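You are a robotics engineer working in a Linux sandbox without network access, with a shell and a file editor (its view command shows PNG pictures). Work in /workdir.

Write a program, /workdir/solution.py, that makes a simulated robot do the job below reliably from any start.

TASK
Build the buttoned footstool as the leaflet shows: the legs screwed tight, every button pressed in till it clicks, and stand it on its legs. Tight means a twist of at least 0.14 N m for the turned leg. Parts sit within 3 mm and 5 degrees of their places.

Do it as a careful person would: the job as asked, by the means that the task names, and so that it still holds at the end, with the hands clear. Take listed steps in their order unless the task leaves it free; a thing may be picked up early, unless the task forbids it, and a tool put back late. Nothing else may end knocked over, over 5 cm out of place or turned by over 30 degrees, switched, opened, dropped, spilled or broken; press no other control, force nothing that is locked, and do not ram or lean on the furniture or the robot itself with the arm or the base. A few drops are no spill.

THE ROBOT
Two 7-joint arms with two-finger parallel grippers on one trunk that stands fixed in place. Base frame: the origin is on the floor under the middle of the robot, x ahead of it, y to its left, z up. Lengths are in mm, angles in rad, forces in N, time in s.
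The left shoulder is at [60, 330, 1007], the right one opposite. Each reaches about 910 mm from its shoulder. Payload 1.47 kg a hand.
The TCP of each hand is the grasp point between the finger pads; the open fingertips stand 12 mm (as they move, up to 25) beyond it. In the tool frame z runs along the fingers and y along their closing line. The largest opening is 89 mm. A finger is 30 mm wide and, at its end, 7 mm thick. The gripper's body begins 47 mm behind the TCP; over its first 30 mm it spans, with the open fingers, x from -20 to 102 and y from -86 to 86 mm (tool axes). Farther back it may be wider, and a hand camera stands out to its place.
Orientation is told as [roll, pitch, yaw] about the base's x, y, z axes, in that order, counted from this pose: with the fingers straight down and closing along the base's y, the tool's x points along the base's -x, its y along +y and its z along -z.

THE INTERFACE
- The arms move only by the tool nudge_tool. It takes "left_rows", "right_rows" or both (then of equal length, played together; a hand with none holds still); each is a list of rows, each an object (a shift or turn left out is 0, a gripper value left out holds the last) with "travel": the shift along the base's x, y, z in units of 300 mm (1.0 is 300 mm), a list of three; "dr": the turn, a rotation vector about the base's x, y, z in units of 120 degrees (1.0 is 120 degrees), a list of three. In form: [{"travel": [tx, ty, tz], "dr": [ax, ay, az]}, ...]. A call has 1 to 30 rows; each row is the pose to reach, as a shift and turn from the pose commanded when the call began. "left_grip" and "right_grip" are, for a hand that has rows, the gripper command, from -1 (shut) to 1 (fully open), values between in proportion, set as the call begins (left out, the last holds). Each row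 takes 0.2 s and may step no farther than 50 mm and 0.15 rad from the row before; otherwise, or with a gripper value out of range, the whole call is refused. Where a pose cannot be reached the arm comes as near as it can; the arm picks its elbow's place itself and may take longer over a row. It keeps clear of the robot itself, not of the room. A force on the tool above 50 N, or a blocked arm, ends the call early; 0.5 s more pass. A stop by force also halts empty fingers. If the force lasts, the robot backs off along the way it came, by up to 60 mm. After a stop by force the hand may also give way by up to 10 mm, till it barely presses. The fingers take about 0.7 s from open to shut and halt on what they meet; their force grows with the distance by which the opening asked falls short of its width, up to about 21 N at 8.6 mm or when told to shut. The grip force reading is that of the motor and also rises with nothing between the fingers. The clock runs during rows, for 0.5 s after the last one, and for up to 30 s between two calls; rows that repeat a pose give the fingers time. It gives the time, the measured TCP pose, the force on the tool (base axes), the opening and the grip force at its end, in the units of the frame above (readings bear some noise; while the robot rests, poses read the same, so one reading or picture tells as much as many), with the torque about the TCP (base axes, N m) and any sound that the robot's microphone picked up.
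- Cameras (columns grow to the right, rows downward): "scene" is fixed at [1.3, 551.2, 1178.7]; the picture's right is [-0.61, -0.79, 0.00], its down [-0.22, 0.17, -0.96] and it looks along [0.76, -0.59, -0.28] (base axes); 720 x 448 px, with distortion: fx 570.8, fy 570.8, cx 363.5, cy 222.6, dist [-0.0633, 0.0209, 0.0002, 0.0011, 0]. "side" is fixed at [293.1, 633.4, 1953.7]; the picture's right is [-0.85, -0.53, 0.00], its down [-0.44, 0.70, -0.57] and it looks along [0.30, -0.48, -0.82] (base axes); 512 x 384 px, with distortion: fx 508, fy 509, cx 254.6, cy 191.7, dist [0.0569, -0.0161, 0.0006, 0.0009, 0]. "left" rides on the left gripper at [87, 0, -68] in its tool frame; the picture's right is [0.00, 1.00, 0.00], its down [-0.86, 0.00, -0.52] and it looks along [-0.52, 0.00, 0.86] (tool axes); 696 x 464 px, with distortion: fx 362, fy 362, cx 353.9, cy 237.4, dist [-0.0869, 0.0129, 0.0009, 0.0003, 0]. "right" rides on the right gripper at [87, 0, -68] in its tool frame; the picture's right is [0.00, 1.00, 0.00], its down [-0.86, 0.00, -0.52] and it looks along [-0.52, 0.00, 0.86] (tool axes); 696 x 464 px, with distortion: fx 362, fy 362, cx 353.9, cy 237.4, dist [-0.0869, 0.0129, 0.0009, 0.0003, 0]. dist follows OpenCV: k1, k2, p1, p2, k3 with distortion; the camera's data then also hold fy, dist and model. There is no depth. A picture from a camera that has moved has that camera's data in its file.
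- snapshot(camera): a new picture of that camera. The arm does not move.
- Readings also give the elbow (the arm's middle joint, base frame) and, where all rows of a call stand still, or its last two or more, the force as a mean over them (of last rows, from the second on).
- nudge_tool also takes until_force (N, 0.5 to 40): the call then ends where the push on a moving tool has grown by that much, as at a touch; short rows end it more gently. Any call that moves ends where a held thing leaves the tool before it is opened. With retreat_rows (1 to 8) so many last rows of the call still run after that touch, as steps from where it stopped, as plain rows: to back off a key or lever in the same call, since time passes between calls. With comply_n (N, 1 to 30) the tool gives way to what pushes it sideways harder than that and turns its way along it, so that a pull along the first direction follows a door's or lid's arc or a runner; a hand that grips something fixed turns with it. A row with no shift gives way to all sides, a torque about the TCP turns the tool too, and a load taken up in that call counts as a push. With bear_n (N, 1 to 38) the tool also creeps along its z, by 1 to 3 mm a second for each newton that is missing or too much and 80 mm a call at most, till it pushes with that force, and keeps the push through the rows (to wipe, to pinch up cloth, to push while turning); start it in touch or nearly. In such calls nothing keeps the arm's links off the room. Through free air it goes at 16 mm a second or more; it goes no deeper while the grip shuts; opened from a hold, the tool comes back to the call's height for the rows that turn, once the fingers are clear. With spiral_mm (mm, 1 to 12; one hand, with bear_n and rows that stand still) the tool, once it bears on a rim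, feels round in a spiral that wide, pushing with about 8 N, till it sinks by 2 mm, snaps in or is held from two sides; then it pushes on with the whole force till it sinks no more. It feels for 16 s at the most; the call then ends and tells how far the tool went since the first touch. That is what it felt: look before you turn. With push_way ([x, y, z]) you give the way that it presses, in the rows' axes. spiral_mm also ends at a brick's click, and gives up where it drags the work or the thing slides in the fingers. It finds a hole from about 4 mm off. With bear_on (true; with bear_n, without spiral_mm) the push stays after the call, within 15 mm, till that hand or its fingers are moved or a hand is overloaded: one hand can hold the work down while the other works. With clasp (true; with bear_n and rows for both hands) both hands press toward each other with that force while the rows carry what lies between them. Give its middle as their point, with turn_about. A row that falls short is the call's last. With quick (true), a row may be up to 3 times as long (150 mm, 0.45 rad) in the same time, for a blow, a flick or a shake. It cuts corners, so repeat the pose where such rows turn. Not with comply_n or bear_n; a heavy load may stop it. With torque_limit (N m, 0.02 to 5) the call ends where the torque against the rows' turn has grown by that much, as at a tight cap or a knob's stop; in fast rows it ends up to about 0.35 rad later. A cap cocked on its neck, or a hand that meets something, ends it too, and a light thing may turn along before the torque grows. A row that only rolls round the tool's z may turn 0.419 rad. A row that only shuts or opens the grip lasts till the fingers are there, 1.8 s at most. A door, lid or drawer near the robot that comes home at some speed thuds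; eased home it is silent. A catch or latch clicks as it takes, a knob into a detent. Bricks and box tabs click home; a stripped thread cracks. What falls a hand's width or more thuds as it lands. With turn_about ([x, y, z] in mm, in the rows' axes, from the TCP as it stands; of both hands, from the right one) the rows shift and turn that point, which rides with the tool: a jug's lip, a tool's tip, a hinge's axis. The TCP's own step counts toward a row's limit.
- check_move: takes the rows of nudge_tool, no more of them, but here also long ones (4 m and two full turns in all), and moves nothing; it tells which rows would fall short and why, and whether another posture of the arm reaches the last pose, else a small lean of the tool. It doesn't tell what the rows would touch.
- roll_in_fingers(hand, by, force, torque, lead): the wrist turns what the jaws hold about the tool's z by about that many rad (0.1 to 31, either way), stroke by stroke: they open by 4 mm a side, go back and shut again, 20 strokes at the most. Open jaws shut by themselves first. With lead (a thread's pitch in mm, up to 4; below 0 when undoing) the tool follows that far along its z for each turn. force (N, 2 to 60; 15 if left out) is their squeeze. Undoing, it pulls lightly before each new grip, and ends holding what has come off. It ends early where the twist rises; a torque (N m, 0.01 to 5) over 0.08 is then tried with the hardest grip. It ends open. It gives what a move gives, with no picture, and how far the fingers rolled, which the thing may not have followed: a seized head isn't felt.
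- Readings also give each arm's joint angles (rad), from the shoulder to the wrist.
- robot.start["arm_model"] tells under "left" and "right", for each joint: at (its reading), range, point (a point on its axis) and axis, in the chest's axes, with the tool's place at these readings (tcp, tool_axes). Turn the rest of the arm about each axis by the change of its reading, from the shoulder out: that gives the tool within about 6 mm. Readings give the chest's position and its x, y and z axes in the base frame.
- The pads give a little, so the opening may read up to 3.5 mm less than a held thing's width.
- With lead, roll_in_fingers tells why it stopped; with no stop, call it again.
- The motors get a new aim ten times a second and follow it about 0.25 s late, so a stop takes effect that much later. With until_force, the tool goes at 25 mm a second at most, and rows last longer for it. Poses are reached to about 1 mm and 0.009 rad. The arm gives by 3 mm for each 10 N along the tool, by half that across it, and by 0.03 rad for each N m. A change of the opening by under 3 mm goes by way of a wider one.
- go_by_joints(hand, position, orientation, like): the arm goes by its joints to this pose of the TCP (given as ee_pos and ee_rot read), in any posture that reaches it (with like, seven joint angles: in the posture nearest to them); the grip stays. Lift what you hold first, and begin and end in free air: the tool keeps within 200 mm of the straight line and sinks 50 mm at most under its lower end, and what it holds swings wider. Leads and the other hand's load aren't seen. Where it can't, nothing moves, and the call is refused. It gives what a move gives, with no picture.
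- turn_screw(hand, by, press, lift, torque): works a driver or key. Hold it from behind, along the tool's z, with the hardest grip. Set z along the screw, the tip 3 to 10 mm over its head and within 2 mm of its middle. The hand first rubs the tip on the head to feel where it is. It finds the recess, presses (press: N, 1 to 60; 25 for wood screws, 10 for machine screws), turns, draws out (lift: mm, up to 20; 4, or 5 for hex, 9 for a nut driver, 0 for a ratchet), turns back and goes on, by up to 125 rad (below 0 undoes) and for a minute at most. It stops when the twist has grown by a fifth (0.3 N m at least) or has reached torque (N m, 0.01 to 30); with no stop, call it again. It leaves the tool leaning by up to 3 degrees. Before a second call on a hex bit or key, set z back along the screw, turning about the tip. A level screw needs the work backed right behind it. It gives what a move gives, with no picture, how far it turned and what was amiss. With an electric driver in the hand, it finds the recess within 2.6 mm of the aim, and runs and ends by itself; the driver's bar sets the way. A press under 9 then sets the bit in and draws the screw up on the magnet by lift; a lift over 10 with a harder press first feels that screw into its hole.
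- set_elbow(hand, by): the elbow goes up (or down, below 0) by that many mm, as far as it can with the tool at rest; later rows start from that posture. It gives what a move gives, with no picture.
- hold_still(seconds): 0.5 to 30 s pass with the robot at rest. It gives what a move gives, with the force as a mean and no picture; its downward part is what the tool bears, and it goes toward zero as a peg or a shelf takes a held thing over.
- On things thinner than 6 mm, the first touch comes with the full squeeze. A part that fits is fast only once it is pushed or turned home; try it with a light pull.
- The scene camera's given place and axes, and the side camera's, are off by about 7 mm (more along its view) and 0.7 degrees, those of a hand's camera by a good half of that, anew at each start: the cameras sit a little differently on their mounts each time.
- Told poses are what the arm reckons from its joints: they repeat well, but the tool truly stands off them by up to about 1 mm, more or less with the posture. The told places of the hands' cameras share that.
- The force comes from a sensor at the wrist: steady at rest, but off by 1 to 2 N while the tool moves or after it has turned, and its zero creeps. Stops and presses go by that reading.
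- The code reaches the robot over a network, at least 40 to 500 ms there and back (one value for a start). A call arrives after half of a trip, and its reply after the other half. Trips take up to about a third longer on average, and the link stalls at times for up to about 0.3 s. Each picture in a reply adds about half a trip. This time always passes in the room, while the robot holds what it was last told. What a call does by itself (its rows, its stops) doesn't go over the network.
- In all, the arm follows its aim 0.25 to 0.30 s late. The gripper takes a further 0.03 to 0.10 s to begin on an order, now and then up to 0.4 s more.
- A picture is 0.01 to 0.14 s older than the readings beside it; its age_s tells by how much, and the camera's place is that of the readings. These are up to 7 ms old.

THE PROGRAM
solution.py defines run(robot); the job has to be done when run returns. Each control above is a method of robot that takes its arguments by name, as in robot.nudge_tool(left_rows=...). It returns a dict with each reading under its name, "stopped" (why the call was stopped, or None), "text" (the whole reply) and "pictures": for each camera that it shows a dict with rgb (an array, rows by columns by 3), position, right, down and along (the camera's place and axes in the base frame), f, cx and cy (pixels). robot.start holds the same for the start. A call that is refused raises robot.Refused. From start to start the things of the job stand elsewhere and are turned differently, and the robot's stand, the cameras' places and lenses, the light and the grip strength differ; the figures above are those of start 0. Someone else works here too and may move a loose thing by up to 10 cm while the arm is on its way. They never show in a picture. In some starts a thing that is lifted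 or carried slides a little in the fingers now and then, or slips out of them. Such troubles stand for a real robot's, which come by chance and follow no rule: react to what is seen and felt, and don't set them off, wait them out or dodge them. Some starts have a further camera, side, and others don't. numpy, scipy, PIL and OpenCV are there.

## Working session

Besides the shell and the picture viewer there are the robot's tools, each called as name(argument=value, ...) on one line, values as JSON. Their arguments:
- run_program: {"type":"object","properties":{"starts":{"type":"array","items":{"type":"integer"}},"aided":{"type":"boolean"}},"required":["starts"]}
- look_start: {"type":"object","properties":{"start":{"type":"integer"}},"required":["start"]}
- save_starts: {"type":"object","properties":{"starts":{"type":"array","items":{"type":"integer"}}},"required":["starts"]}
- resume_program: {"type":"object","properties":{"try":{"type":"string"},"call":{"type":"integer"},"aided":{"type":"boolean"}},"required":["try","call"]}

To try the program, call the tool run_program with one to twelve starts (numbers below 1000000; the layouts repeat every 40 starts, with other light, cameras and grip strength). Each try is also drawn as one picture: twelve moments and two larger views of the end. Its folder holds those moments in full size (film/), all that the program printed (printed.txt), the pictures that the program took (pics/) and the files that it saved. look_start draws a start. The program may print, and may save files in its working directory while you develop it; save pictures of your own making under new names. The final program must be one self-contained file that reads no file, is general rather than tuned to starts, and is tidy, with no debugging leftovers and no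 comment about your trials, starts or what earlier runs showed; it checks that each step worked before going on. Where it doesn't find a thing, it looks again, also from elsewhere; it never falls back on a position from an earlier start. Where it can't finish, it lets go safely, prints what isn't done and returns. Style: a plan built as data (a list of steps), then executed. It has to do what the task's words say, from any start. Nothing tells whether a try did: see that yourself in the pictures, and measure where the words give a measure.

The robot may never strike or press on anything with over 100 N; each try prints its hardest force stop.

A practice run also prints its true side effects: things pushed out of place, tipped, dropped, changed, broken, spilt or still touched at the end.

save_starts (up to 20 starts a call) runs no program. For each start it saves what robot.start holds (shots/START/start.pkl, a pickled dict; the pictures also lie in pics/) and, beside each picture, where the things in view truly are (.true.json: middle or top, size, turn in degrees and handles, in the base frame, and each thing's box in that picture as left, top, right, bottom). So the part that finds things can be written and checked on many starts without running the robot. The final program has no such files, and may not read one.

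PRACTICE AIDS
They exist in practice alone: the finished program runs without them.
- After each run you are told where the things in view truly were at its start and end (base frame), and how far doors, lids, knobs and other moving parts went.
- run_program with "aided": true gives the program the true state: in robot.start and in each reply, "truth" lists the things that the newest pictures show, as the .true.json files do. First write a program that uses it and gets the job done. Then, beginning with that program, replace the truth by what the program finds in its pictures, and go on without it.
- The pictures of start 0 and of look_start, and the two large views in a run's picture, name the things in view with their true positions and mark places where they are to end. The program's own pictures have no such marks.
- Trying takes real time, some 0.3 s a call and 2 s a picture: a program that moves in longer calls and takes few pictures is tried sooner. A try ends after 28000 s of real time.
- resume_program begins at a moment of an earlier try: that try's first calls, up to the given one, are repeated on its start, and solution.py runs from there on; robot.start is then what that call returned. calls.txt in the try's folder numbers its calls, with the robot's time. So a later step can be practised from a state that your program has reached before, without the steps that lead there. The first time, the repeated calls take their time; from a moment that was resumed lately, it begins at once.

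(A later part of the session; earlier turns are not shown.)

```bash
cd /workdir && sed -n 1,330p src/e_job.py
```

```text
# ---------------------------------------------------------------- the job

TIGHT = 0.25  # N m
PITCH = 1.25
TUCK = {LEFT: 0.0, RIGHT: -0.6}
REST = {LEFT: (470, 380, 1060), RIGHT: (470, -270, 1060)}
OTHER = {LEFT: RIGHT, RIGHT: LEFT}

# Places and attitudes (lean, way, spin) from which the left hand sees all parts; the right hand mirrors them.
TOUR = [((600, 90, 970), (0, 0, 20)), ((660, 0, 960), (12, -30, 120)), ((650, 30, 960), (25, -15, 195)),
        ((680, 210, 990), (25, 0, 180)), ((700, 160, 960), (15, -20, 290))]


def search_pattern(spacing):
    """Level offsets: a spot itself, twice, then a ring about it."""
    return [0 * X] * 2 + [turn(Z, angle) @ X * spacing for angle in range(0, 360, 60)]


def sloped(toe, way, slope):
    """The pose of the pad when it slopes down toward its toe."""
    axes = turn(Z, way) @ turn(Y, slope)
    return Pose(toe - axes @ TOE, axes)


def under(heel, way, slope, width, overlap):
    """The tool's pose when its sloping lower finger reaches some way under the pad's heel."""
    axes = tool_axes(90 - slope, way, 270)
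    return Pose(heel - axes @ [0, -width / 2, tip_length(width) - overlap], axes)


class Job:
    """What is known of the parts, and the steps that put them together. Each step can be begun anew."""

    def __init__(self, robot):
        self.rig = Rig(robot)
        self.board = None  # the kit's board: its origin under the middle button, y along their row
        self.room = None  # the near, right and left bounds of the free room on the board
        self.frame = None
        self.pad = None
        self.legs = []
        self.buttons = []
        self.taken = None  # the right hand's pose where it took the leg or button that it holds
        self.held = None  # the pose of that part in the hand
        self.surveys = 0
        self.quarters = 0
        self.filled = []
        self.strokes = 0
        self.padded = False
        self.fastened = []

    # ---- looking

    def park(self, hand):
        rest = Pose(REST[hand], tool_axes(0, 0, SIDE[hand] * 150))
        if np.linalg.norm(self.rig.aim[hand].at - rest.at) > 5:
            self.rig.travel(hand, rest)

    def tour(self, rise):
        """Pictures of the whole work place, by one hand after the other."""
        views = []
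        for hand in (RIGHT, LEFT):
            side = SIDE[hand]
            self.park(OTHER[hand])
            for (x, y, z), (lean, way, spin) in TOUR:
                self.rig.travel(hand, Pose([x, side * y, z + rise], tool_axes(lean, side * way, side * spin)))
                views.append(self.rig.look(hand))
        self.park(LEFT)
        return views

    def viewpoints(self, hand, point):
        """Pictures of a place, each from somewhere else."""
        way = self.rig.bearing(hand, point)
        for lean, swing, distance in ((30, 0, 175), (35, 20, 230), (30, -20, 200)):
            axes = tool_axes(lean, way + SIDE[hand] * swing)
            stand = Pose(point - axes @ [-35, 0, distance], axes)
            if self.rig.arms[hand].posture(stand) is not None:
                self.rig.travel(hand, stand)
                yield self.rig.look(hand)

    def see_frame(self, views):
        frame = find_frame(views, self.frame, self.board.at[2])
        if frame is None:
            raise Trouble("the frame was not found")
        self.frame = frame

    def see_pad(self, views):
        pad = find_pad(views, self.pad)
        if pad is None:
            raise Trouble("the pad was not found")
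        self.pad = pad

    def rail_toward(self, way):
        """The middle of the upturned frame's rail that faces most nearly a given way."""
        middles = self.frame.world(np.r_[np.eye(3)[:2], -np.eye(3)[:2]] * [HALF_LENGTH - RAIL / 2, HALF_WIDTH - RAIL / 2, 0])
        return max(middles, key=lambda middle: unit(middle - self.frame.at) @ way)

    def feel_height(self, point):
        rig = self.rig
        over = Pose(point + tip_length(SHUT) * Z, tool_axes(0, 0))
        rig.travel(LEFT, over + 120 * Z)
        rig.move(LEFT, over + 9 * Z, SHUT, rest=2)
        if not rig.shift(LEFT, -18 * Z, step=1, until_force=3):
            raise Trouble("the fingers did not meet the frame")
        height = rig.pose(LEFT).at[2] - tip_length(SHUT)
        log('felt', height, point[2])
        rig.move(LEFT, over + 120 * Z, OPEN)
        return height

    def survey(self):
        """Finds the parts, the free room between them, and how the hand cameras sit."""
        rig = self.rig
        self.surveys += 1
        views = self.tour(30 * (self.surveys - 1))
        self.frame = calibrate(views)[0]
        frame, rig.mounts, rig.tints = calibrate(views, self.feel_height(self.rail_toward(-X)))
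        self.frame = same_way(frame, Pose(Z, turn(Z, -90)))
        for view in views:
            view.remount(rig.mounts[view.hand])
            view.tint = rig.tints[view.hand]
        floor = frame + -THICKNESS * Z
        self.legs, self.buttons, self.pad = find_legs(views, floor), find_buttons(views, floor), find_pad(views, Pose(Z))
        if len(self.legs) < len(SOCKETS) or len(self.buttons) < len(HOLES) or self.pad is None:
            raise Trouble("not all parts were found")
        row = sorted(self.buttons, key=lambda button: button[1])
        self.board = Pose(at_height(np.mean(row, axis=0), floor.at[2]), turn(Z, heading(row[-1] - row[0]) - 90))
        self.room = (24, self.board.local(self.legs)[:, 1].max() + 33, self.board.local(self.pad.at)[1] - 89)

    def settled(self, pose, corners, lift):
        """The nearest pose that keeps the corners in the free room, the lowest of them just above the board."""
        near, right, left = self.room
        points = self.board.local(pose.world(corners))
        low, high = points.min(0), points.max(0)
        return pose + self.board.axes @ [max(near - low[0], 0), max(right - low[1], 0) + min(left - high[1], 0),
                                         lift - low[2]]

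    # ---- after trouble

    def let_go(self, keep=False):
        """Sets down what the hands hold and draws them clear; a leg or button may be kept for another go."""
        rig = self.rig
        rig.aim = {hand: rig.pose(hand) for hand in SIDE}
        if not rig.holds(RIGHT):
            self.taken = None
        if self.taken is not None:
            rig.shift(RIGHT, max(REST[RIGHT][2] - 20 - rig.aim[RIGHT].at[2], 0) * (Z - 0.1 * X), step=15)
            if keep:
                return
            rig.travel(RIGHT, self.taken + 180 * Z)
            self.taken = None
        holding = [hand for hand in SIDE if rig.holds(hand)]
        if holding:
            rig.move_both({hand: rig.aim[hand] + -180 * Z for hand in holding}, step=6, until_force=3)
        for hand in SIDE:
            if rig.aim[hand].at[2] < REST[hand][2] - 20:
                rig.grip(hand, max(rig.width(hand) + 14, 38))
                rig.move(hand, rig.aim[hand].back(45), step=15)
                rig.shift(hand, max(REST[hand][2] - 40 - rig.aim[hand].at[2], 0) * (Z - 0.2 * X))

    def take_stock(self):
        """Looks at everything anew, and slides the upturned frame back if it is out of its place."""
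        if self.board is None:
            return
        views = self.tour(95)
        floor = self.board.at[2]
        if self.padded:
            self.see_pad(views)
            self.level_pad()
        else:
            self.pad = find_pad(views, self.pad) or self.pad
            frame = find_frame(views, self.frame, floor)
            if frame is None and len(self.filled) == len(SOCKETS):
                frame = find_frame_on_side(views, self.frame, floor)
            self.frame = frame or self.frame
        for view in views:
            view.hide(self.frame.world(FRAME_CORNERS))
        self.legs, self.buttons = find_legs(views, self.board), find_buttons(views, self.board)
        log('stock', self.frame.at, self.frame.axes[:, 2], self.pad.at, len(self.legs), len(self.buttons))
        if self.frame.axes[2, 2] > 0.7:
            self.turn_frame(self.quarters)

    # ---- legs

    def pick_leg(self):
        """Draws the next leg from the rack."""
        rig = self.rig
        if not self.legs:
            raise Trouble("no further leg was found")
        self.legs.sort(key=lambda leg: self.board.local(leg) @ [0.3, 1, 0])
        base = self.legs[-1]
        axes = tool_axes(15, rig.bearing(RIGHT, base))
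        rig.travel(RIGHT, Pose(base + 165 * Z, axes).back(6))
        rig.move(RIGHT, Pose(base + 120 * Z, axes).back(6), 50, rest=1)
        leg, share = LEG.fit([rig.look(RIGHT)], Pose(base), np.diag([3, 3, 0.3]))
        if share < 0.5:
            raise Trouble("the leg is not where it was")
        rig.move(RIGHT, Pose(leg.at + 75 * Z, axes).back(6), step=20)
        self.take(leg, KNOB)
        self.legs.pop()
        rig.follow({RIGHT: [rig.aim[RIGHT] + rise * Z for rise in (6, 12, 18, 30, 45, 63)]})

    def take(self, part, width):
        rig = self.rig
        rig.grip(RIGHT, SHUT)
        if abs(rig.width(RIGHT) - width) > 4:
            raise Trouble("the fingers missed the part")
        self.taken = rig.pose(RIGHT)
        self.held = self.taken.inverse() @ part

    def fetch(self, pick):
        """Brings a leg or button into the right hand, unless it holds one already."""
        self.park(LEFT)
        if self.taken is None:
            pick()
        else:
            self.rig.travel(RIGHT, self.taken + 180 * Z)

    def upright(self, way):
        """The tool's axes when the held part is upright and the fingers lean a given way."""
        axes = self.held.axes.T
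        return turn(Z, way - heading(axes[:, 2])) @ axes

    def set_leg(self, hand):
        """Stands a leg in the free socket nearest to a hand."""
        rig = self.rig
        index = min(set(range(len(SOCKETS))) - set(self.filled),
                    key=lambda free: flat_distance(self.frame.world(SOCKETS[free]), rig.arms[hand].shoulder))
        self.fetch(self.pick_leg)
        socket, tip = self.frame.world(SOCKETS[index]), self.held.world(-STUD * Z)
        axes = self.upright(rig.bearing(RIGHT, socket))
        for offset in search_pattern(1.4):
            rig.move(RIGHT, Pose(socket + 30 * Z - axes @ tip, axes), step=25, rest=1)
            view, tool = rig.look(RIGHT), rig.pose(RIGHT)
            self.see_frame([view])
            if flat_distance(socket, self.frame.world(SOCKETS[index])) > 15:
                raise Trouble("the frame is not where it was")
            leg, share = LEG.fit([view], tool @ self.held, 3 * np.eye(3), [0.05 * tool.axes[:, 1]], pivot=75 * Z)
            log('in hand', tool.local(leg.world(-STUD * Z)) - tip, leg.axes[:, 2], share)
            self.held = tool.inverse() @ leg
            socket, tip = self.frame.world(SOCKETS[index]), self.held.world(-STUD * Z)
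            rig.move(RIGHT, Pose(socket + offset + 4 * Z - axes @ tip, axes), step=15)
            rig.shift(RIGHT, -13 * Z, step=3, until_force=3)
            log('peck', offset, rig.pose(RIGHT).world(tip) - socket)
            if socket[2] - rig.pose(RIGHT).world(tip)[2] > 5.5:
                break
        else:
            raise Trouble("the stud did not find its socket")
        rig.grip(RIGHT, 46)
        self.taken, self.strokes = None, 4
        self.filled.append(index)
        rig.shift(RIGHT, 50 * Z, step=25)

    def see_leg(self, hand, gap):
        """The pose of the leg that was set in last; gap is how far its collar should stand off the frame."""
        socket = self.frame.world(SOCKETS[self.filled[-1]])
        self.rig.travel(hand, Pose(socket + 137 * Z, tool_axes(8, self.rig.bearing(hand, socket))))
        view = self.rig.look(hand)
        self.see_frame([view])
        leg, share = LEG.fit([view], self.frame @ Pose(SOCKETS[self.filled[-1]] + gap * Z), np.diag([0.5, 0.5, 4]),
                             [0.006 * gap * X, 0.006 * gap * Y])
        log('leg', self.frame.local(leg.at), leg.axes[:, 2], share)
        if share < 0.5 or flat_distance(leg.at, socket) > 15:
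            raise Trouble("the leg does not stand where it should")
        return leg

    def screw_leg(self, hand):
        """Spins the last leg down with long, light strokes, then tightens it."""
        rig = self.rig
        self.park(OTHER[hand])
        socket = at_height(self.see_leg(hand, self.strokes * PITCH).at, self.frame.at[2])
        way = rig.bearing(hand, socket)
        middle = Pose(socket + 84 * Z, tool_axes(0, way))
        rig.move(hand, middle + 30 * Z, 42)
        rig.move(hand, middle, step=15)
        spare = np.degrees(rig.reply[hand + "_joint angles"][6])
        stroke = [middle.swung(middle.at, Z, angle + spare) for angle in np.linspace(160, -160, 15)]
        wind_up = [middle.swung(middle.at, Z, angle) for angle in np.linspace(0, 160 + spare, 10)[1:]]
        while self.strokes:
            self.strokes -= 1
            rig.follow({hand: wind_up})
            rig.grip(hand, KNOB - 4, rest=1)
            rig.follow({hand: stroke[1:]})
            rig.grip(hand, 38, rest=0)
            wind_up = stroke[-2::-1]
            if not self.strokes:
                rig.follow({hand: wind_up[:9]})
        reply = rig.call("roll_in_fingers", hand=hand, by=20, force=15, torque=TIGHT, lead=PITCH)
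        rig.aim[hand] = rig.pose(hand)
        rig.grip(hand, 50, rest=0)
        rig.move(hand, Pose(socket + 135 * Z, turn(turn(Z, way) @ Y, -8) @ rig.aim[hand].axes), step=25)
        if "torque asked" not in (reply["stopped"] or ""):
            raise Trouble("the leg did not come tight")
        if self.see_leg(hand, 0).at[2] - socket[2] > 3:
            raise Trouble("the leg's collar does not sit on the frame")

    def turn_frame(self, quarters):
        """Slides the frame round by its left rail, to so many quarter turns from how it lay at first."""
        rig = self.rig
        self.quarters = quarters
        self.park(RIGHT)
        self.see_frame(self.viewpoints(LEFT, self.frame.at))
        for _ in range(3):
            rail = self.rail_toward(turn(Z, -20) @ Y)
            lean = np.interp(flat_distance(rail, rig.arms[LEFT].shoulder), [760, 850], [12, 35])
            pinch = self.frame.inverse() @ Pose(rail - (18 - lean / 4) * Z,
                                                tool_axes(lean, heading(rail - self.frame.at) - 90)).back(24)
            corners = np.vstack([FRAME_CORNERS, pinch.world([[x, y, 0] for x in (20, -20) for y in (34, -34)])])
            goal = self.settled(Pose([self.board.at[0], 5, 0], turn(Z, 90 * quarters - 90) @ self.board.axes), corners, 0)
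            angle = np.degrees(self.frame.turn_to(goal)[2])
            if abs(angle) < 4 and np.all(np.abs(self.frame.at - goal.at - 12 * X) < [25, 15, 5]):
                return
            rig.travel(LEFT, self.frame @ pinch + [-30, 0, 130])
            rig.move(LEFT, self.frame @ pinch + 35 * Z, 34)
            rig.move(LEFT, self.frame @ pinch, step=15)
            rig.grip(LEFT, SHUT)
            if abs(rig.width(LEFT) - RAIL) > 4:
                raise Trouble("the fingers missed the rail")
            first, self.frame = self.frame, self.frame.toward(goal, 0.5)
            path = [self.settled(first.swung(first.at, Z, share * angle) + share ** 3 * (goal.at - first.at), corners, 1.5)
                    for share in np.linspace(0, 1, 29)]
            rig.follow({LEFT: [pose @ pinch for pose in path + [goal]]})
            rig.grip(LEFT, 32)
            self.frame = goal
            rig.shift(LEFT, 30 * Z)
            rig.shift(LEFT, [-40, 15, 100])
            self.see_frame(self.viewpoints(LEFT, self.frame.at))
        raise Trouble("the frame did not come to its place")

    # ---- turning the stool over

    def tumble(self, grips, angle, place):
```

```bash
cd /workdir && sed -n 330,650p src/e_job.py; cat src/f_plan.py
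```

```text
    def tumble(self, grips, angle, place):
        """Both hands roll the stool toward the robot, close above the board."""
        middle = self.frame.world([0, 0, -THICKNESS / 2])
        slide = self.board.world([*place, 0]) - middle
        path = [self.settled(self.frame.swung(middle, self.frame.axes[:, 0], -angle * share) + share * slide, STOOL_CORNERS, 4)
                for share in np.linspace(0, 1, 29)]
        path.append(self.settled(path[-1], STOOL_CORNERS, 0))
        self.rig.follow({hand: [pose @ grip for pose in path] for hand, grip in grips.items()})
        self.frame = path[-1]

    def tip_on_side(self):
        """Takes the two far legs and lays the stool on its long side."""
        rig = self.rig
        self.park(LEFT)
        grips = {hand: Pose(SOCKETS[0] * [side, -1, 0] + 76 * Z, tool_axes(50, -90 - side * 70, 0)).back(6)
                 for hand, side in SIDE.items()}
        for hand in (RIGHT, LEFT):
            rig.travel(hand, (self.frame @ grips[hand]).back(60) + 70 * Z, TUCK[hand])
        rig.move_both({hand: (self.frame @ grip).back(55) for hand, grip in grips.items()}, 55)
        rig.move_both({hand: self.frame @ grip for hand, grip in grips.items()}, step=15)
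        rig.grip(SIDE, SHUT)
        if any(abs(rig.width(hand) - KNOB) > 5 for hand in SIDE):
            raise Trouble("the fingers missed a leg")
        self.tumble(grips, 90, (self.room[0] + 110, self.board.local(self.frame.at)[1]))

    def stand_up(self):
        """One hand after the other changes over to a short rail; then they set the stool on its legs."""
        rig = self.rig
        grips = {hand: Pose([side * (HALF_LENGTH - 3), 0, -THICKNESS / 2], turn(X, 90) @ tool_axes(45, 90 + side * 90, 0))
                 for hand, side in SIDE.items()}
        for hand, grip in grips.items():
            if rig.holds(hand):
                rig.grip(hand, 55)
                rig.move(hand, rig.aim[hand].back(60), step=20)
                seen, share = STOOL.fit([rig.look(hand)], self.frame, np.diag([4, 4, 1]), 0.02 * np.eye(3), reach=8)
                log('side', seen.at, seen.at - self.frame.at, np.degrees(self.frame.turn_to(seen)), share)
                if share < 0.6 or flat_distance(seen.at, self.frame.at) > 9:
                    raise Trouble("the stool does not lie where it should")
                rig.shift(hand, 90 * Z)
            rig.travel(hand, (self.frame @ grip).back(70) + [-50, 0, 90], TUCK[hand])
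            rig.move(hand, (self.frame @ grip).back(60), 66)
            rig.move(hand, self.frame @ grip, step=15)
            rig.grip(hand, SHUT)
            if abs(rig.width(hand) - THICKNESS) > 5:
                raise Trouble("the fingers missed the rail")
        self.tumble(grips, np.degrees(np.arccos(-self.frame.axes[2, 2])), (self.room[0] + 108, self.room[2] - 222))
        rig.grip(SIDE, 54)
        rig.move_both({hand: rig.aim[hand].back(46).dipped(16) + 3 * Z for hand in SIDE}, step=12)
        rig.move_both({hand: rig.aim[hand] + 120 * Z for hand in SIDE})

    def turn_over(self):
        if self.frame.axes[2, 2] > 0.7:
            self.tip_on_side()
        if self.frame.axes[2, 2] > -0.7:
            self.stand_up()
        self.park(LEFT)
        self.see_frame(self.viewpoints(RIGHT, self.seat().at))
        if self.frame.axes[2, 2] > 0:
            raise Trouble("the stool does not stand on its legs")

    # ---- the pad

    def seat(self):
        """Where the pad belongs in the upright stool, its toe to the right."""
        return same_way(self.frame @ Pose((RECESS - THICKNESS - PAD_THICKNESS) * Z, turn(X, 180)), Pose(Z, turn(Z, -90)))

    def level_pad(self):
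        """Notes that the pad lies flat in the recess. If it is off by more than its play, the stool has moved."""
        seat = self.seat()
        self.pad = same_way(Pose(at_height(self.pad.at, seat.at[2]), turn(Z, heading(self.pad.axes[:, 0]))), seat)
        if flat_distance(self.pad.world(HOLES), seat.world(HOLES)).max() > 3:
            self.frame = self.pad @ seat.inverse() @ self.frame
        self.padded = True

    def pick_pad(self):
        """Hooks a finger under the pad's near end, raises that end, takes a deeper hold and lifts."""
        rig = self.rig
        floor = self.board.at[2]
        self.pad = same_way(self.pad, self.board)
        self.see_pad(self.viewpoints(LEFT, self.pad.at))
        heel, way = self.pad.world(HEEL), heading(self.pad.axes[:, 0])
        ahead = turn(Z, way) @ X
        log('pad', self.pad.at, way, heel)
        if heel[2] - floor < 8:
            raise Trouble("no finger fits under the pad")
        start = under(heel - 10 * ahead, way, 52, 80, 9)
        rig.travel(LEFT, start + 90 * Z, -0.3)
        rig.move(LEFT, start + 6 * Z, 80, step=20, rest=1)
        rig.shift(LEFT, -9 * Z, step=1, until_force=2)
        log('board touch', rig.pose(LEFT).at - start.at)
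        rig.move(LEFT, Pose(at_height(start.at, rig.pose(LEFT).at[2] + 0.8) + 12 * ahead, start.axes), step=2)
        toe = at_height(self.pad.world(TOE), floor)
        heels = [sloped(toe + (2 + slope / 13) * ahead, way, slope).world(HEEL)
                 for slope in np.linspace(1 + np.degrees((heel[2] - floor) / PAD_LENGTH), 52, 25)]
        rig.follow({LEFT: [under(heel, way, 52, 80, 9) for heel in heels]})
        rig.move(LEFT, under(heels[-1], way, 52, 80, 28), step=3)
        for width in (68, 56, 44):
            rig.move(LEFT, under(heels[-1], way, 52, width, 28), width)
        rig.move(LEFT, under(heels[-1], way, 52, PAD_THICKNESS, 28), SHUT, rest=2)
        if abs(rig.width(LEFT) - PAD_THICKNESS) > 5:
            raise Trouble("the fingers do not hold the pad")
        rig.shift(LEFT, 150 * Z, step=10)
        return under(HEEL, 0, 0, PAD_THICKNESS, 26).inverse()

    def see_held_pad(self, held):
        """The pad's pose in the left hand, as the right hand's camera sees it."""
        view, tool = self.rig.look(RIGHT), self.rig.pose(LEFT)
        pad = fit_marks(view, tool @ held, EYELETS, search=18, free=True)
        if pad is None:
            raise Trouble("the pad was not found in the hand")
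        log('pad in hand', (tool @ held).local(pad.at), np.degrees((tool @ held).turn_to(pad)))
        self.pad = pad
        return tool.inverse() @ pad

    def lay_pad(self):
        """Puts one corner of the toe into the recess, then the other, and lets the heel down from a finger."""
        rig = self.rig
        watch = tool_axes(25, 60)
        rig.travel(RIGHT, Pose(self.seat().at - watch @ [-10, 0, 190], watch))
        held = self.pick_pad()
        self.see_frame([rig.look(RIGHT)])
        seat, pad = self.seat(), rig.aim[LEFT] @ held
        way = heading(seat.axes[:, 0])
        ends = [[*pad.world(TOE), heading(pad.axes[:, 0]), 52], [*seat.world(TOE + [-10, 0, 35]), way, 14]]
        rig.follow({LEFT: [sloped(row[:3], *row[3:]) @ held.inverse() for row in np.linspace(*ends, 31)[1:]]})

        def tucked(aside, height, roll):
            pose = sloped(seat.world(TOE + [-9, aside, height]), way, 14)
            return pose.swung(pose.world(TOE - PAD_WIDTH / 2 * Y), pose.axes[:, 0], roll) @ held.inverse()

        for _ in range(3):
            held = self.see_held_pad(held)
            stages = [(5, 24, 7), (5, 4, 7), (-3.5, 4, 7), (-3.5, 4, 0), (-1, 3, 0)]
            rig.move(LEFT, tucked(*stages[0]), step=8)
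            rig.follow({LEFT: [tucked(*row) for pair in zip(stages, stages[1:]) for row in np.linspace(*pair, 8)[1:]]})
            held = self.see_held_pad(held)
            log('toe', seat.local(self.pad.world(TOE)) - TOE, np.degrees(seat.turn_to(self.pad)))
            if all(seat.local(self.pad.world(TOE + side * PAD_WIDTH / 2 * Y))[2] - TOE[2] < RECESS - 5 for side in (1, -1)):
                break
            rig.move(LEFT, tucked(0, 35, 0), step=8)
        rig.move(LEFT, sloped(seat.world(TOE - 4 * X), way, 7.5) @ held.inverse(), step=3)
        rig.shift(LEFT, 9 * seat.axes[:, 0], step=0.8, until_force=2.5)
        heel = (rig.pose(LEFT) @ held).world(HEEL)
        overlap = tip_length(PAD_THICKNESS) - held.world(HEEL)[2]
        log('overlap', overlap, seat.local(heel))
        for width in (46, 56, 66, 76):
            rig.move(LEFT, under(heel, way, 7.5, width, overlap), width)
        rig.follow({LEFT: [under(heel, way, slope, 76, overlap) for slope in np.linspace(7.5, 40, 9)]
                    + [under(heel - 5 * share * Z, way, 40 + 12 * share, 76, overlap - share * (overlap + 8))
                       for share in np.linspace(0, 1, 16)]})
        rig.move(LEFT, rig.aim[LEFT].back(40) + 30 * Z, step=15)

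    def push_pad(self, extra):
        """Shut fingers push on the pad's side, where it stands farthest out of the recess."""
        rig = self.rig
        seat = same_way(self.seat(), self.pad)
        half = np.array([PAD_LENGTH, PAD_WIDTH, 0]) / 2

        def excess(spot, out):
            low = spot - PAD_THICKNESS * Z
            return (seat.local(self.pad.world(low)) - low) @ out

        spots = [(half * (out + share * np.cross(Z, out)), out, abs(share)) for out in (X, Y, -X, -Y) for share in (0, 0.6, -0.6)]
        spot, out, _ = max(spots, key=lambda choice: excess(*choice[:2]) - 2.5 * choice[2])
        edge, inward = self.pad.world(spot), -unit(at_height(self.pad.axes @ out, 0))
        hand = min(SIDE, key=lambda side: flat_distance(edge, rig.arms[side].shoulder))
        lean = np.interp(flat_distance(edge, rig.arms[hand].shoulder), [660, 830], [6, 38])
        axes = tool_axes(lean, rig.bearing(hand, edge))
        tool = poke(edge - 11 * Z, axes)
        tips = tool.world([[x, y, tip_length(SHUT) - z] for x in range(-15, 16, 2) for y in (7, -7) for z in range(12)])
        tool += -((tips[tips[:, 2] < edge[2]] - edge) @ inward).max() * inward
        log('push', hand, spot, excess(spot, out))
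        self.park(OTHER[hand])
        rig.travel(hand, tool + (60 * Z - 8 * inward))
        rig.move(hand, tool + -8 * inward, SHUT, step=15, rest=1)
        rig.move(hand, tool + (min(excess(spot, out), 40) + extra) * inward, step=1.5, until_force=6)
        rig.shift(hand, -6 * inward, step=3)
        rig.shift(hand, 60 * Z, 50)

    def fit_pad(self):
        """Lays the pad in and sees that it lies flat; while it rests on the rim, a fingertip pushes it home."""
        if self.pad.at[2] < self.seat().at[2] - RECESS:
            self.lay_pad()
        for attempt in range(10):
            self.park(LEFT)
            seat = self.seat()
            self.see_pad(self.viewpoints(RIGHT, seat.at))
            log('laid', seat.local(self.pad.at), np.degrees(seat.turn_to(self.pad)))
            if self.pad.at[2] < seat.at[2] - RECESS:
                break
            if self.pad.at[2] < seat.at[2] + RECESS / 2 and self.pad.axes[2, 2] > np.cos(np.radians(1.3)):
                self.level_pad()
                return
            self.push_pad(1.5 + attempt / 3)
        raise Trouble("the pad does not lie flat in the frame")

    # ---- buttons

    def button_attitude(self, point):
        """The lean and way with which the right hand works at a point of the pad."""
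        reach = flat_distance(point, self.rig.arms[RIGHT].shoulder)
        return np.interp(reach, [710, 800], [17, 29]), self.rig.bearing(RIGHT, point) - 18

    def pick_button(self, lean):
        """Draws the next button from the rack."""
        rig = self.rig
        if not self.buttons:
            raise Trouble("no further button was found")
        self.buttons.sort(key=lambda button: button[1])
        top = self.buttons[-1]
        axes = tool_axes(lean, heading(self.board.axes[:, 0]), 0)
        rig.travel(RIGHT, Pose(top + [-15, 0, 175], axes))
        rig.move(RIGHT, Pose(top + 25 * Z, axes).back(18), 38, rest=1)
        head, share = HEAD.fit([rig.look(RIGHT)], Pose(top), np.diag([3, 3, 0.2]))
        log('head', head.at - top, share)
        if share < 0.5:
            raise Trouble("the button is not where it was")
        rig.move(RIGHT, Pose(head.at - 6.5 * Z, axes).back(18), step=10)
        self.take(head, HEAD_WIDTH)
        self.buttons.pop()
        rig.follow({RIGHT: [rig.aim[RIGHT] + rise * Z for rise in (6, 14, 24, 36, 60, 90, 120, 150, 175)]})

    def set_button(self, index):
        """Threads the next button into an eyelet, and on into the frame's hole below it."""
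        rig = self.rig
        eyelet = self.pad.world(HOLES[index])
        lean, way = self.button_attitude(eyelet)
        self.fetch(lambda: self.pick_button(lean))
        tip, axes = self.held.world(-BUTTON_LENGTH * Z), self.upright(way)
        rig.clicked = False
        for count, offset in enumerate(search_pattern(2)):
            rig.move(RIGHT, Pose(eyelet + (18 + count % 2 * 8) * Z - axes @ tip, axes), step=30, rest=1)
            view, tool = rig.look(RIGHT), rig.pose(RIGHT)
            pixel = view.disc(eyelet, self.pad.axes, 5.5, 8)
            if pixel is None:
                if count:
                    raise Trouble("the eyelet is not where it was")
                continue
            log('tip', find_stem_tip(view, tool.world(tip)) - tool.world(tip))
            eyelet, tip = view.on_plane(pixel[None], eyelet)[0], tool.local(find_stem_tip(view, tool.world(tip)))
            log('eyelet', eyelet - self.seat().world(HOLES[index]))
            rig.move(RIGHT, Pose(eyelet + offset + 5 * Z - axes @ tip, axes), step=15)
            rig.shift(RIGHT, -16 * Z, step=2, until_force=4)
            depth = eyelet[2] - rig.pose(RIGHT).world(tip)[2]
            log('peck', offset, rig.pose(RIGHT).world(tip) - eyelet)
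            if depth > 6:
                break
            tip = tip + min(depth, 0) * Z @ axes
        else:
            raise Trouble("the stem did not find its eyelet")
        waist = self.held.at + 0.4 * (tip - self.held.at)
        rig.move(RIGHT, Pose(self.seat().world(HOLES[index] - 3 * Z) - axes @ waist, axes), step=3, until_force=7)
        log('in', rig.pose(RIGHT).world(tip) - eyelet)
        rig.grip(RIGHT, 34, rest=1)
        self.taken = None
        rig.shift(RIGHT, 30 * Z)
        if not self.head_offsets(rig.look(RIGHT), [index]):
            raise Trouble("the button does not stand in its eyelet")

    def head_offsets(self, view, indices):
        """For those of the buttons that show in a picture, how far each stands from its hole in the frame."""
        offsets = {}
        for index in indices:
            top = self.seat().world(HOLES[index] + (HEAD_HEIGHT + 1) * Z)
            head, share = HEAD.fit([view], Pose(top), np.diag([2, 2, 1]))
            log('loose', head.at - top, share)
            if share > 0.6 and flat_distance(head.at, top) < 7:
                offsets[index] = at_height(head.at - top, 0)
        return offsets

    def centre_button(self, index, extra):
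        """Shifts the pad within its play, so that a loose button comes over its hole."""
        for view in self.viewpoints(RIGHT, self.seat().at):
            loose, fast = self.head_offsets(view, [index]), self.head_offsets(view, self.fastened)
            if loose:
                self.pad = self.seat() + loose[index]
                self.frame += sum(fast.values()) / max(len(fast), 1)
                self.push_pad(extra)
                self.pad = self.seat()
                self.park(LEFT)
                return
        raise Trouble("the button is not where it was")

    def press_button(self, index):
        """Presses on a button's head till it clicks."""
        rig = self.rig
        for attempt in range(4):
            if attempt:
                self.centre_button(index, 0.7 * (attempt - 1))
            top = self.seat().world(HOLES[index] + HEAD_HEIGHT * Z)
            touch = poke(top, tool_axes(*self.button_attitude(top), 0))
            if np.linalg.norm(rig.aim[RIGHT].turn_to(touch)) > 0.2:
                rig.travel(RIGHT, touch + 80 * Z)
            rig.move(RIGHT, touch + 10 * Z, SHUT, rest=1)
            rig.shift(RIGHT, -20 * Z, step=1.5, until_force=10)
            log('pressed', rig.pose(RIGHT).at - touch.at, int(rig.clicked))
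            rig.move(RIGHT, touch + 50 * Z, 38)
            if rig.clicked:
                self.fastened.append(index)
                return
        raise Trouble("the button did not click")

    def inspect(self):
        """Sees that all the heads sit in their places, and takes the hands away."""
        unseen = set(self.fastened)
        for view in self.viewpoints(RIGHT, self.seat().at):
            unseen -= set(self.head_offsets(view, unseen))
            if not unseen:
                self.park(RIGHT)
                return
        raise Trouble("not all the buttons sit in their places")


# ---------------------------------------------------------------- the plan

ATTEMPTS = 4
BUTTON_ORDER = {"middle left": 2, "middle": 0, "middle right": 1,
                "far left": 5, "far right": 3, "near left": 6, "near right": 4}

PLAN = [
    ("find the parts", Job.survey, ()),
    ("set the first leg in", Job.set_leg, (RIGHT,)),
    ("screw the first leg tight", Job.screw_leg, (RIGHT,)),
    ("slide the frame a quarter round", Job.turn_frame, (1,)),
    ("set the second leg in", Job.set_leg, (RIGHT,)),
    ("screw the second leg tight", Job.screw_leg, (RIGHT,)),
    ("slide the frame another quarter round", Job.turn_frame, (2,)),
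    ("set the third leg in", Job.set_leg, (LEFT,)),
    ("screw the third leg tight", Job.screw_leg, (LEFT,)),
    ("set the fourth leg in", Job.set_leg, (RIGHT,)),
    ("screw the fourth leg tight", Job.screw_leg, (RIGHT,)),
    ("stand the stool on its legs", Job.turn_over, ()),
    ("lay the pad in", Job.fit_pad, ()),
    *[(f"{verb} the {place} button in", step, (index,)) for place, index in BUTTON_ORDER.items()
      for verb, step in (("set", Job.set_button), ("press", Job.press_button))],
    ("look the stool over", Job.inspect, ()),
]


def carry_out(job, name, step, arguments):
    """Does one step, after trouble with a fresh look at everything. Tells whether it worked."""
    for attempt in range(ATTEMPTS):
        try:
            if attempt:
                job.let_go(keep=True)
                job.take_stock()
            step(job, *arguments)
            return True
        except Trouble as trouble:
            print(f"Trouble with '{name}': {trouble}")
    return False


def run(robot):
    job = Job(robot)
    steps = list(PLAN)
    while steps and carry_out(job, *steps[0]):
        steps.pop(0)
    if not steps:
        print("The footstool is built and stands on its legs.")
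        return
    try:
        job.let_go()
    except Trouble as trouble:
        print(f"Trouble with letting go: {trouble}")
    print("Not done: " + "; ".join(name for name, *_ in steps))
```

```bash
cd /workdir && cat dev/mk.py dev/hook.py dev/ed.py dev/env.py dev/lg.sh dev/stats.py; cat dev/x3.py; ls dev runs | head -120; nproc; free -g
```

```text
"""mk.py [--from RUN STEP] [--to STEP] [--extra FILE] [--final]"""
import sys,glob,pickle
a=sys.argv[1:]
s=''.join(open(f).read() for f in sorted(glob.glob('/workdir/src/*.py')))
if '--final' not in a:
    st,first,base,last=b'',0,0,None
    if '--from' in a:
        run,first=a[a.index('--from')+1],int(a[a.index('--from')+2])
        st=open(f'{run}/state_{first}.pkl','rb').read(); base=pickle.loads(st)['call']; print('resume',run,'call',base)
    if '--to' in a: last=int(a[a.index('--to')+1])
    if '--extra' in a: s+='\n\n'+open(a[a.index('--extra')+1]).read()
    s+=f'\n_STATE={st!r}\n_FIRST={first}\n_LAST={last}\n_BASE={base}\n'+open('/workdir/dev/hook.py').read()
compile(s,'s','exec'); open('/workdir/solution.py','w').write(s)


# ======== dev hook
import pickle as _pk, traceback as _tb, time as _tm
np.set_printoptions(precision=2, suppress=True, linewidth=200)
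_N = [_BASE]; _TR = {}
def log(*a):
    with open('log.txt', 'a') as f: print('   #', *[round(float(x), 2) if isinstance(x, float) else x for x in a], file=f)
_call = Rig.call
def _logged(self, name, **kw):
    try: o = _call(self, name, **kw)
    except Trouble as e:
        log('REFUSED', e); raise
    _N[0] += 1
    with open('log.txt', 'a') as f:
        if name == 'snapshot':
            print(_N[0], 'snap', kw['camera'], file=f)
            _pk.dump({'pic': o['pictures'][kw['camera']], 'cam': kw['camera'], 'truth': o.get('truth'), 'mounts': self.mounts, 'tints': self.tints, 'read': {k: v for k, v in self.reply.items() if k != 'pictures'}}, open('v%03d.pkl' % _N[0], 'wb'))
            for t in o.get('truth') or []:
                k = (t['name'], tuple(t['centre']), t['yaw'], t['tilt'])
                if k not in _TR and 'board' not in t['name'] and 'leaflet' not in t['name']:
                    _TR[k] = 1; print('      TRUE', *k, t['foot_top_z'], file=f)
        elif 'left_ee_pos' in o:
            hs = [h for h in SIDE if h + '_rows' in kw or kw.get('hand') == h] or list(SIDE)
            for h in hs:
                print(_N[0], name[:5], h[0].upper(), 't', o['t'], o[h + '_ee_pos'], 'F', o[h + '_force'], 'T', o[h + '_wrist_torque'], 'w', o[h + '_width'], 'g', o[h + '_grip_force'], 'q', np.round(o[h + '_joint angles'], 1).tolist(), 'ey', round(o[h + '_elbow'][1]), file=f)
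            ex = [l for l in o['text'].split('\n') if not l.startswith(('left_', 'right_', 't:', 'chest', 'pictures', 'truth', 'left joints allow', 'right joints allow'))]
            if ex: print('      !', ' | '.join(ex).replace("the force on the tool changed by as much as was asked; the commanded pose now lies on the row's line, as far along as the tool got", 'touch')[:500], file=f)
        else: print(_N[0], name, o['text'][:300].replace('\n', ' | '), file=f)
    return o
Rig.call = _logged
_init = Job.__init__
def _init2(self, robot):
    st = _pk.loads(_STATE) if _STATE else None
    if st:
        for k, v in st['start'].items(): robot.start[k] = v
    _init(self, robot)
    for t in robot.start.get('truth') or []: _TR[(t['name'], tuple(t['centre']), t['yaw'], t['tilt'])] = 1
    if st:
        self.__dict__.update(_un(st['job'])); self.rig.mounts = st['mounts']; self.rig.tints = st.get('tints', self.rig.tints); self.rig.aim = _un(st['aim'])
Job.__init__ = _init2
def _en(v):
    if isinstance(v, Pose): return ('POSE', v.at.tolist(), v.axes.tolist())
    if isinstance(v, dict): return {k: _en(x) for k, x in v.items()}
    if isinstance(v, list): return [_en(x) for x in v]
    return v
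def _un(v):
    if isinstance(v, tuple) and len(v) == 3 and isinstance(v[0], str) and v[0] == 'POSE': return Pose(v[1], v[2])
    if isinstance(v, dict): return {k: _un(x) for k, x in v.items()}
    if isinstance(v, list): return [_un(x) for x in v]
    return v
def _dump(job, i):
    _pk.dump({'call': _N[0], 'job': _en({k: v for k, v in job.__dict__.items() if k != 'rig'}), 'mounts': job.rig.mounts, 'tints': job.rig.tints, 'aim': _en(job.rig.aim),
              'start': {k: job.rig.robot.start[k] for k in ('arm_model', 'chest position', 'chest axes')}}, open('state_%d.pkl' % i, 'wb'))
def _wrap(i, name, step):
    def go(job, *a):
        log('=== STEP', i, name, 'call', _N[0], 't', job.rig.reply['t'], 'cpu %.0f' % _tm.process_time())
        try: r = step(job, *a)
        except Exception as e:
            log('TROUBLE', repr(e), _tb.format_exc() if not isinstance(e, Trouble) else [f.name for f in _tb.extract_tb(e.__traceback__)]); raise
        _dump(job, i + 1)
        return r
    return go
PLAN = [(s[0], _wrap(i, s[0], s[1]), *s[2:]) for i, s in enumerate(PLAN)][_FIRST:_LAST]
def sub(path, old, new):
    s=open(path).read(); assert s.count(old)==1,(path,old[:60],s.count(old)); open(path,'w').write(s.replace(old,new))
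def between(path,a,b,new):
    s=open(path).read(); assert s.count(a)==1,(a,s.count(a)); i=s.index(a); j=s.index(b,i+1) if b else len(s); open(path,'w').write(s[:i]+new+s[j:])
A,B,C,D,E,F=['/workdir/src/'+n+'.py' for n in 'a_base b_rig c_view d_find e_job f_plan'.split()]
import glob,pickle,time,sys
for _f in sorted(glob.glob('/workdir/src/*.py')): exec(compile(open(_f).read(),_f,'exec'))
np.set_printoptions(precision=2,suppress=True,linewidth=200)
log=print
def loadv(f,mount=None):
    d=pickle.load(open(f,'rb')); cam=d.get('cam') or ('left' if 'left' in f else 'right')
    v=View(d['pic'],cam,mount if mount is not None else d.get('mounts',{}).get(cam,np.zeros(6)),d.get('tints',{}).get(cam,0.2)); v.truth=d['truth']; v.read=r=d['read']; v.cam=cam
    if cam in SIDE:
        v.tool=Pose(r[cam+'_ee_pos'],Rot.from_euler('xyz',r[cam+'_ee_rot']).as_matrix()@DOWN); v.hide_fingers(v.tool,r[cam+'_width'])
    return v
_s=pickle.load(open('/workdir/shots/0/start.pkl','rb'))
ARMS={h:Arm(_s['arm_model'][h],Pose(_s['chest position'])) for h in SIDE}
def track(hand,q,path):
    A=ARMS[hand]; out=[]
    for g in path:
        for _ in range(12):
            t,j=A.forward(q); e=np.r_[g.at-t.at,200*t.turn_to(g)]
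            if np.linalg.norm(e)<0.2: break
            J=np.array([ (lambda u: np.r_[u.at-t.at,200*t.turn_to(u)]/1e-4)(A.forward(q+1e-4*np.eye(7)[i])[0]) for i in range(7)]).T
            d=J.T@np.linalg.solve(J@J.T+25*np.eye(6),e); q=q+d*min(1,0.2/np.abs(d).max())
        out.append((q,j,np.linalg.norm(e)))
    return out
def crop(v,pts,zoom=4,pad=15,size=None,gain=1.0):
    pts=np.reshape(pts,(-1,2)); c=(pts.min(0)+pts.max(0))/2; r=size or int((pts.max(0)-pts.min(0)).max()/2+pad)
    M=np.array([[zoom,0,zoom*(r-c[0])],[0,zoom,zoom*(r-c[1])]],float)
    im=cv2.warpAffine(np.clip(v.rgb[...,::-1]*gain,0,255).astype(np.uint8),M,(2*r*zoom,2*r*zoom),flags=cv2.INTER_CUBIC)
    for p in pts: cv2.circle(im,tuple(np.round(M@np.r_[p,1]).astype(int)),1,(0,255,255),-1)
    return im
def _un(v):
    if isinstance(v, tuple) and len(v) == 3 and isinstance(v[0], str) and v[0] == 'POSE': return Pose(v[1], v[2])
    if isinstance(v, dict): return {k: _un(x) for k, x in v.items()}
    if isinstance(v, list): return [_un(x) for x in v]
    return v
def state(run,i): return _un(pickle.load(open(f'runs/{run}/state_{i}.pkl','rb')))
def before(run,key):
    out=[]
    for l in open(f'runs/{run}/log.txt'):
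        if ' snap ' in l and l[0].isdigit(): last=f'runs/{run}/v{int(l.split()[0]):03d}.pkl'
        if l.startswith('   # '+key): out.append(last)
    return out
def true(v,name): return [np.array(x['centre']) for x in v.truth if name in x['name']]
def tourviews(run,k=0):
    last=before(run,'stock')[k]; fs=sorted(glob.glob(f'runs/{run}/v*.pkl')); i=fs.index(last); return [loadv(f) for f in fs[i-9:i+1]]
#!/bin/bash
# lg.sh RUN from to
awk "/$2/,/$3/" runs/$1/log.txt | sed -E 's/ T \[[^]]*\]//; s/ q \[[^]]*\] ey -?[0-9]+//; s/\.0([,)])/\1/g; s/  +/ /g' | cut -c1-140
import sys,glob,re,numpy as np
np.set_printoptions(precision=1,suppress=True,linewidth=220)
run=sys.argv[1]
for key in sys.argv[2:]:
    print('==',key)
    for d in sorted(glob.glob(f'runs/{run}_start*'),key=lambda s:int(s.split('start')[1])):
        rows=[[float(x) for x in re.findall(r'-?\d+\.?\d*',l[len(key)+5:])] for l in open(d+'/log.txt') if l.startswith('   # '+key+' ')]
        if rows:
            r=np.array(rows); print(d.split('start')[1].rjust(3),len(r),*(['min',r.min(0),'max',r.max(0)] if len(r)>1 else [r[0]]))
def _prep(job):
    job.padded = True; job.quarters = 2; job.fastened=[0,1,2,3,5,6]
def _pushes(job):
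    for off in ([2,0,0],[0,2,0],[-2,0,0],[0,-2,0]):
        job.pad = job.seat() + np.array(off,float)
        job.push_pad(1.5); job.park(LEFT)
        next(job.viewpoints(RIGHT, job.seat().at))
PLAN = [("x", _prep, ())]*32 + [("press", Job.press_button, (4,)), ("pushes", _pushes, ()), ("inspect", Job.inspect, ())]
dev:
ba.pkl
e1.py
e2.py
e3.py
e4.py
e5.py
ed.py
env.py
geo.py
hook.py
kin.py
lg.sh
lib0.py
mk.py
mont.py
shape.py
sol_017.py
src_017
stats.py
t1.py
t10.py
t11.py
t12.py
t13.py
t14.py
t2.py
t3.py
t4.py
t5.py
t6.py
t7.py
t8.py
t9.py
vis.py
x1.py
x2.py
x3.py

runs:
002_start1
003_start0
004_start0
005_start0
006_start0
007_start0
007_start1
007_start10
007_start12
007_start15
007_start2
007_start5
007_start6
008_start0
008_start1
008_start12
008_start5
009_start0
009_start15
010_start15
011_start15
012_start15
013_start15
014_start15
015_start15
016_start15
017_start1
017_start10
017_start11
017_start12
017_start2
017_start3
017_start4
017_start5
017_start6
017_start7
017_start8
017_start9
018_start11
019_start11
020_start0
020_start1
020_start13
020_start14
020_start15
020_start16
020_start17
020_start18
020_start19
020_start2
020_start5
020_start9
2
               total        used        free      shared  buff/cache   available
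Mem:               3           0           2           0           0           3
Swap:              0           0           0
```

```bash
cd /workdir && dev/lg.sh 020_start2 'STEP 7' 'stock' | head -70; dev/lg.sh 020_start13 'STEP 7' 'TROUBLE' | head -30
```

```text
 # === STEP 7 set the third leg in call 131 t 275.2 cpu 8
132 go_by L t 277.3 [469.9, 380.7, 1060.6] F [-0.7, -0.3, -0.2] w 31.6 g 0.1
133 go_by R t 279.8 [729.9, -299.7, 957.5] F [0.3, -0.2, -0.3] w 50.1 g 0.0
134 nudge R t 281.0 [730, -299.7, 912.9] F [0.2, -0.2, -0.5] w 50.1 g 0.0
135 snap right
136 nudge R t 282.5 [730.8, -300.5, 868.1] F [0.1, 0.1, -0.1] w 50.1 g 0.0
137 nudge R t 284.2 [730.7, -300.5, 868.0] F [0, 0, 0.0] w 25.6 g 28.5
138 nudge R t 286.1 [730.5, -300.1, 930.8] F [0, -0.1, -0.8] w 25.6 g 28.1
139 nudge R t 289.0 [679, -55.3, 933.9] F [-0.2, 1.8, -0.9] w 0.0 g 22.9
 ! stopped in row 12 (right hand): the held thing left the tool; the commanded pose is now the measured one
 # TROUBLE Trouble('stopped in row 12 (right hand): the held thing left the tool; the commanded pose is now the measured one') ['go', 'set_l
140 nudge R t 290.6 [680.3, -58.7, 933.8] F [0, -0.3, -0.4] w 38.0 g 0.1
141 nudge R t 291.9 [669.5, -62.5, 977.6] F [-0.3, -0.2, -0.3] w 38.0 g 0.1
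142 nudge R t 293.8 [661.1, -63.1, 1019.9] F [-0.3, -0.4, -0.3] w 38.0 g 0.0
143 go_by R t 297.4 [600.6, -90.6, 1065.2] F [-0.5, -0.4, 0.0] w 38.0 g 0.0
144 snap right
 TRUE turned leg (647, -168, 785) 63.0 86 [761, 810.0]
145 go_by R t 299.9 [660.5, -0.1, 1054.9] F [0.1, -0.4, -0.2] w 38.0 g 0.1
146 snap right
147 go_by R t 302.7 [649.9, -29.9, 1055.0] F [0.1, -0.2, -0.2] w 38.0 g 0.0
148 snap right
149 go_by R t 304.1 [679.9, -211, 1084.7] F [-0.1, -0.9, -0.6] w 38.0 g 0.1
150 snap right
151 go_by R t 306.9 [700.2, -159.9, 1055.2] F [0, -0.2, -0.2] w 38.0 g 0.1
152 snap right
153 go_by R t 310.4 [470.1, -270.1, 1060.2] F [-0.1, -0.3, -0.6] w 38.0 g 0.1
154 go_by L t 313.2 [600, 89.5, 1064.0] F [-0.3, 0, -1.5] w 31.6 g 0.0
155 snap left
156 go_by L t 315.7 [659.7, 0.1, 1054.7] F [-0.5, -0.1, -0.8] w 31.6 g 0.1
157 snap left
158 go_by L t 318.5 [649.6, 29.8, 1054.9] F [-0.4, 0, -0.4] w 31.6 g 0.0
159 snap left
160 go_by L t 320.1 [680.3, 210.7, 1085.0] F [-1.1, -0.4, -0.4] w 31.6 g 0.0
161 snap left
162 go_by L t 322.8 [700.2, 160.1, 1054.9] F [-0.5, 0, -0.8] w 31.6 g 0.0
163 snap left
164 go_by L t 326.6 [469.8, 379.5, 1059.5] F [-0.5, -0.5, -0.3] w 31.6 g 0.1
 # frame [709.61 4.58 808.47] moved [-0.38 0.58 0. ] [ 0. 0. -0.12]
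 # stock [709.61 4.58 808.47] [0. 0. 1.] [728.59 244.73 816.55] 3 7
 # === STEP 7 set the third leg in call 166 t 331.6 cpu 12
167 go_by L t 333.8 [469.4, 380.4, 1059.9] F [-0.9, -0.5, -0.7] w 31.6 g 0.1
 # TROUBLE Trouble('the right hand cannot reach [772. 106. 957.]') ['go', 'set_leg', 'fetch', 'pick_leg', 'travel']
168 go_by R t 336.9 [600.5, -89.6, 1064.3] F [-0.6, -0.4, -0.3] w 38.0 g 0.0
169 snap right
170 go_by R t 339.4 [660.6, -0.3, 1055.1] F [-0.1, 0.3, -0.6] w 38.0 g 0.0
171 snap right
172 go_by R t 342.2 [650.4, -29.9, 1055.3] F [0.4, 0.3, 0.0] w 38.0 g 0.0
173 snap right
174 go_by R t 344.4 [680.1, -209.1, 1085.1] F [-0.3, 0, -0.8] w 38.0 g 0.0
175 snap right
176 go_by R t 348.0 [699.9, -160, 1054.7] F [0.1, 0.1, -0.4] w 38.0 g 0.1
177 snap right
178 go_by R t 351.5 [469.6, -269.7, 1059.9] F [0, 0, -0.4] w 38.0 g 0.0
179 go_by L t 355.1 [600.4, 90, 1065.2] F [-0.3, -0.1, -1.9] w 31.6 g 0.0
180 snap left
181 go_by L t 357.6 [660, 0.5, 1055.3] F [-0.3, 0, -0.5] w 31.6 g 0.0
182 snap left
183 go_by L t 360.4 [649.7, 30.6, 1054.8] F [-0.8, -0.3, -0.3] w 31.6 g 0.0
184 snap left
185 go_by L t 362.6 [680.1, 208.7, 1085.4] F [-0.8, 0.1, -0.6] w 31.6 g 0.1
186 snap left
187 go_by L t 365.3 [699.7, 158.5, 1055.3] F [-0.4, -0.2, -1.2] w 31.6 g 0.0
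188 snap left
189 go_by L t 369.9 [469.9, 379.7, 1060.5] F [-0.6, -0.5, -0.5] w 31.6 g 0.0
 # frame [709.37 4.49 808.47] moved [-0.81 0.53 0. ] [ 0. 0. -0.13]
 # stock [709.37 4.49 808.47] [0. 0. 1.] [728.94 244.86 816.59] 4 7
 # === STEP 7 set the third leg in call 191 t 375.8 cpu 16
192 go_by L t 378.7 [470, 379.9, 1059.9] F [-0.8, -0.5, -0.6] w 31.6 g 0.0
 # TROUBLE Trouble('the right hand cannot reach [772. 106. 957.]') ['go', 'set_leg', 'fetch', 'pick_leg', 'travel']
193 go_by R t 381.8 [599.5, -89.5, 1064.9] F [-0.1, -0.1, -0.1] w 38.0 g 0.1
 # === STEP 7 set the third leg in call 131 t 275.0 cpu 8
132 go_by L t 277.2 [469.9, 380, 1059.9] F [-0.6, -0.1, 0.1] w 31.6 g 0.1
133 go_by R t 278.9 [743.3, -274.1, 956.3] F [-0.2, -0.4, -0.2] w 49.9 g 0.0
134 nudge R t 280.2 [742.3, -274.1, 911.4] F [-0.2, 0, -0.1] w 49.9 g 0.1
135 snap right
136 nudge R t 281.6 [742.7, -274.1, 866.7] F [0, 0, -0.3] w 49.9 g 0.1
137 nudge R t 283.3 [742.6, -274.1, 866.8] F [-0.2, 0.4, 0.0] w 26.5 g 24.2
138 nudge R t 285.2 [742.5, -274.4, 929.1] F [-0.5, -0.2, -1.4] w 26.5 g 23.9
139 nudge R t 287.3 [717.1, -134.8, 931.7] F [1.5, -1.7, 0.7] w 0.0 g 17.1
 ! stopped in row 8 (right hand): the held thing left the tool; the commanded pose is now the measured one
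 # TROUBLE Trouble('stopped in row 8 (right hand): the held thing left the tool; the commanded pose is now the measured one') ['go', 'set_le
 # === STEP 7 set the third leg in call 166 t 332.0 cpu 12
167 go_by L t 334.9 [469.9, 380.2, 1060.1] F [-0.2, 0.1, -0.2] w 31.6 g 0.0
 # TROUBLE Trouble('the right hand cannot reach [795. 103. 957.]') ['go', 'set_leg', 'fetch', 'pick_leg', 'travel']
 # === STEP 7 set the third leg in call 191 t 375.1 cpu 16
192 go_by L t 377.2 [469.6, 381.8, 1060.8] F [-1, 0.3, -0.1] w 31.6 g 0.1
 # TROUBLE Trouble('the right hand cannot reach [796. 103. 957.]') ['go', 'set_leg', 'fetch', 'pick_leg', 'travel']
 # === STEP 7 set the third leg in call 216 t 417.8 cpu 20
217 go_by L t 420.6 [470.7, 379.4, 1059.4] F [-0.4, 0.3, 0.1] w 31.6 g 0.0
 # TROUBLE Trouble('the right hand cannot reach [795. 104. 957.]') ['go', 'set_leg', 'fetch', 'pick_leg', 'travel']
```

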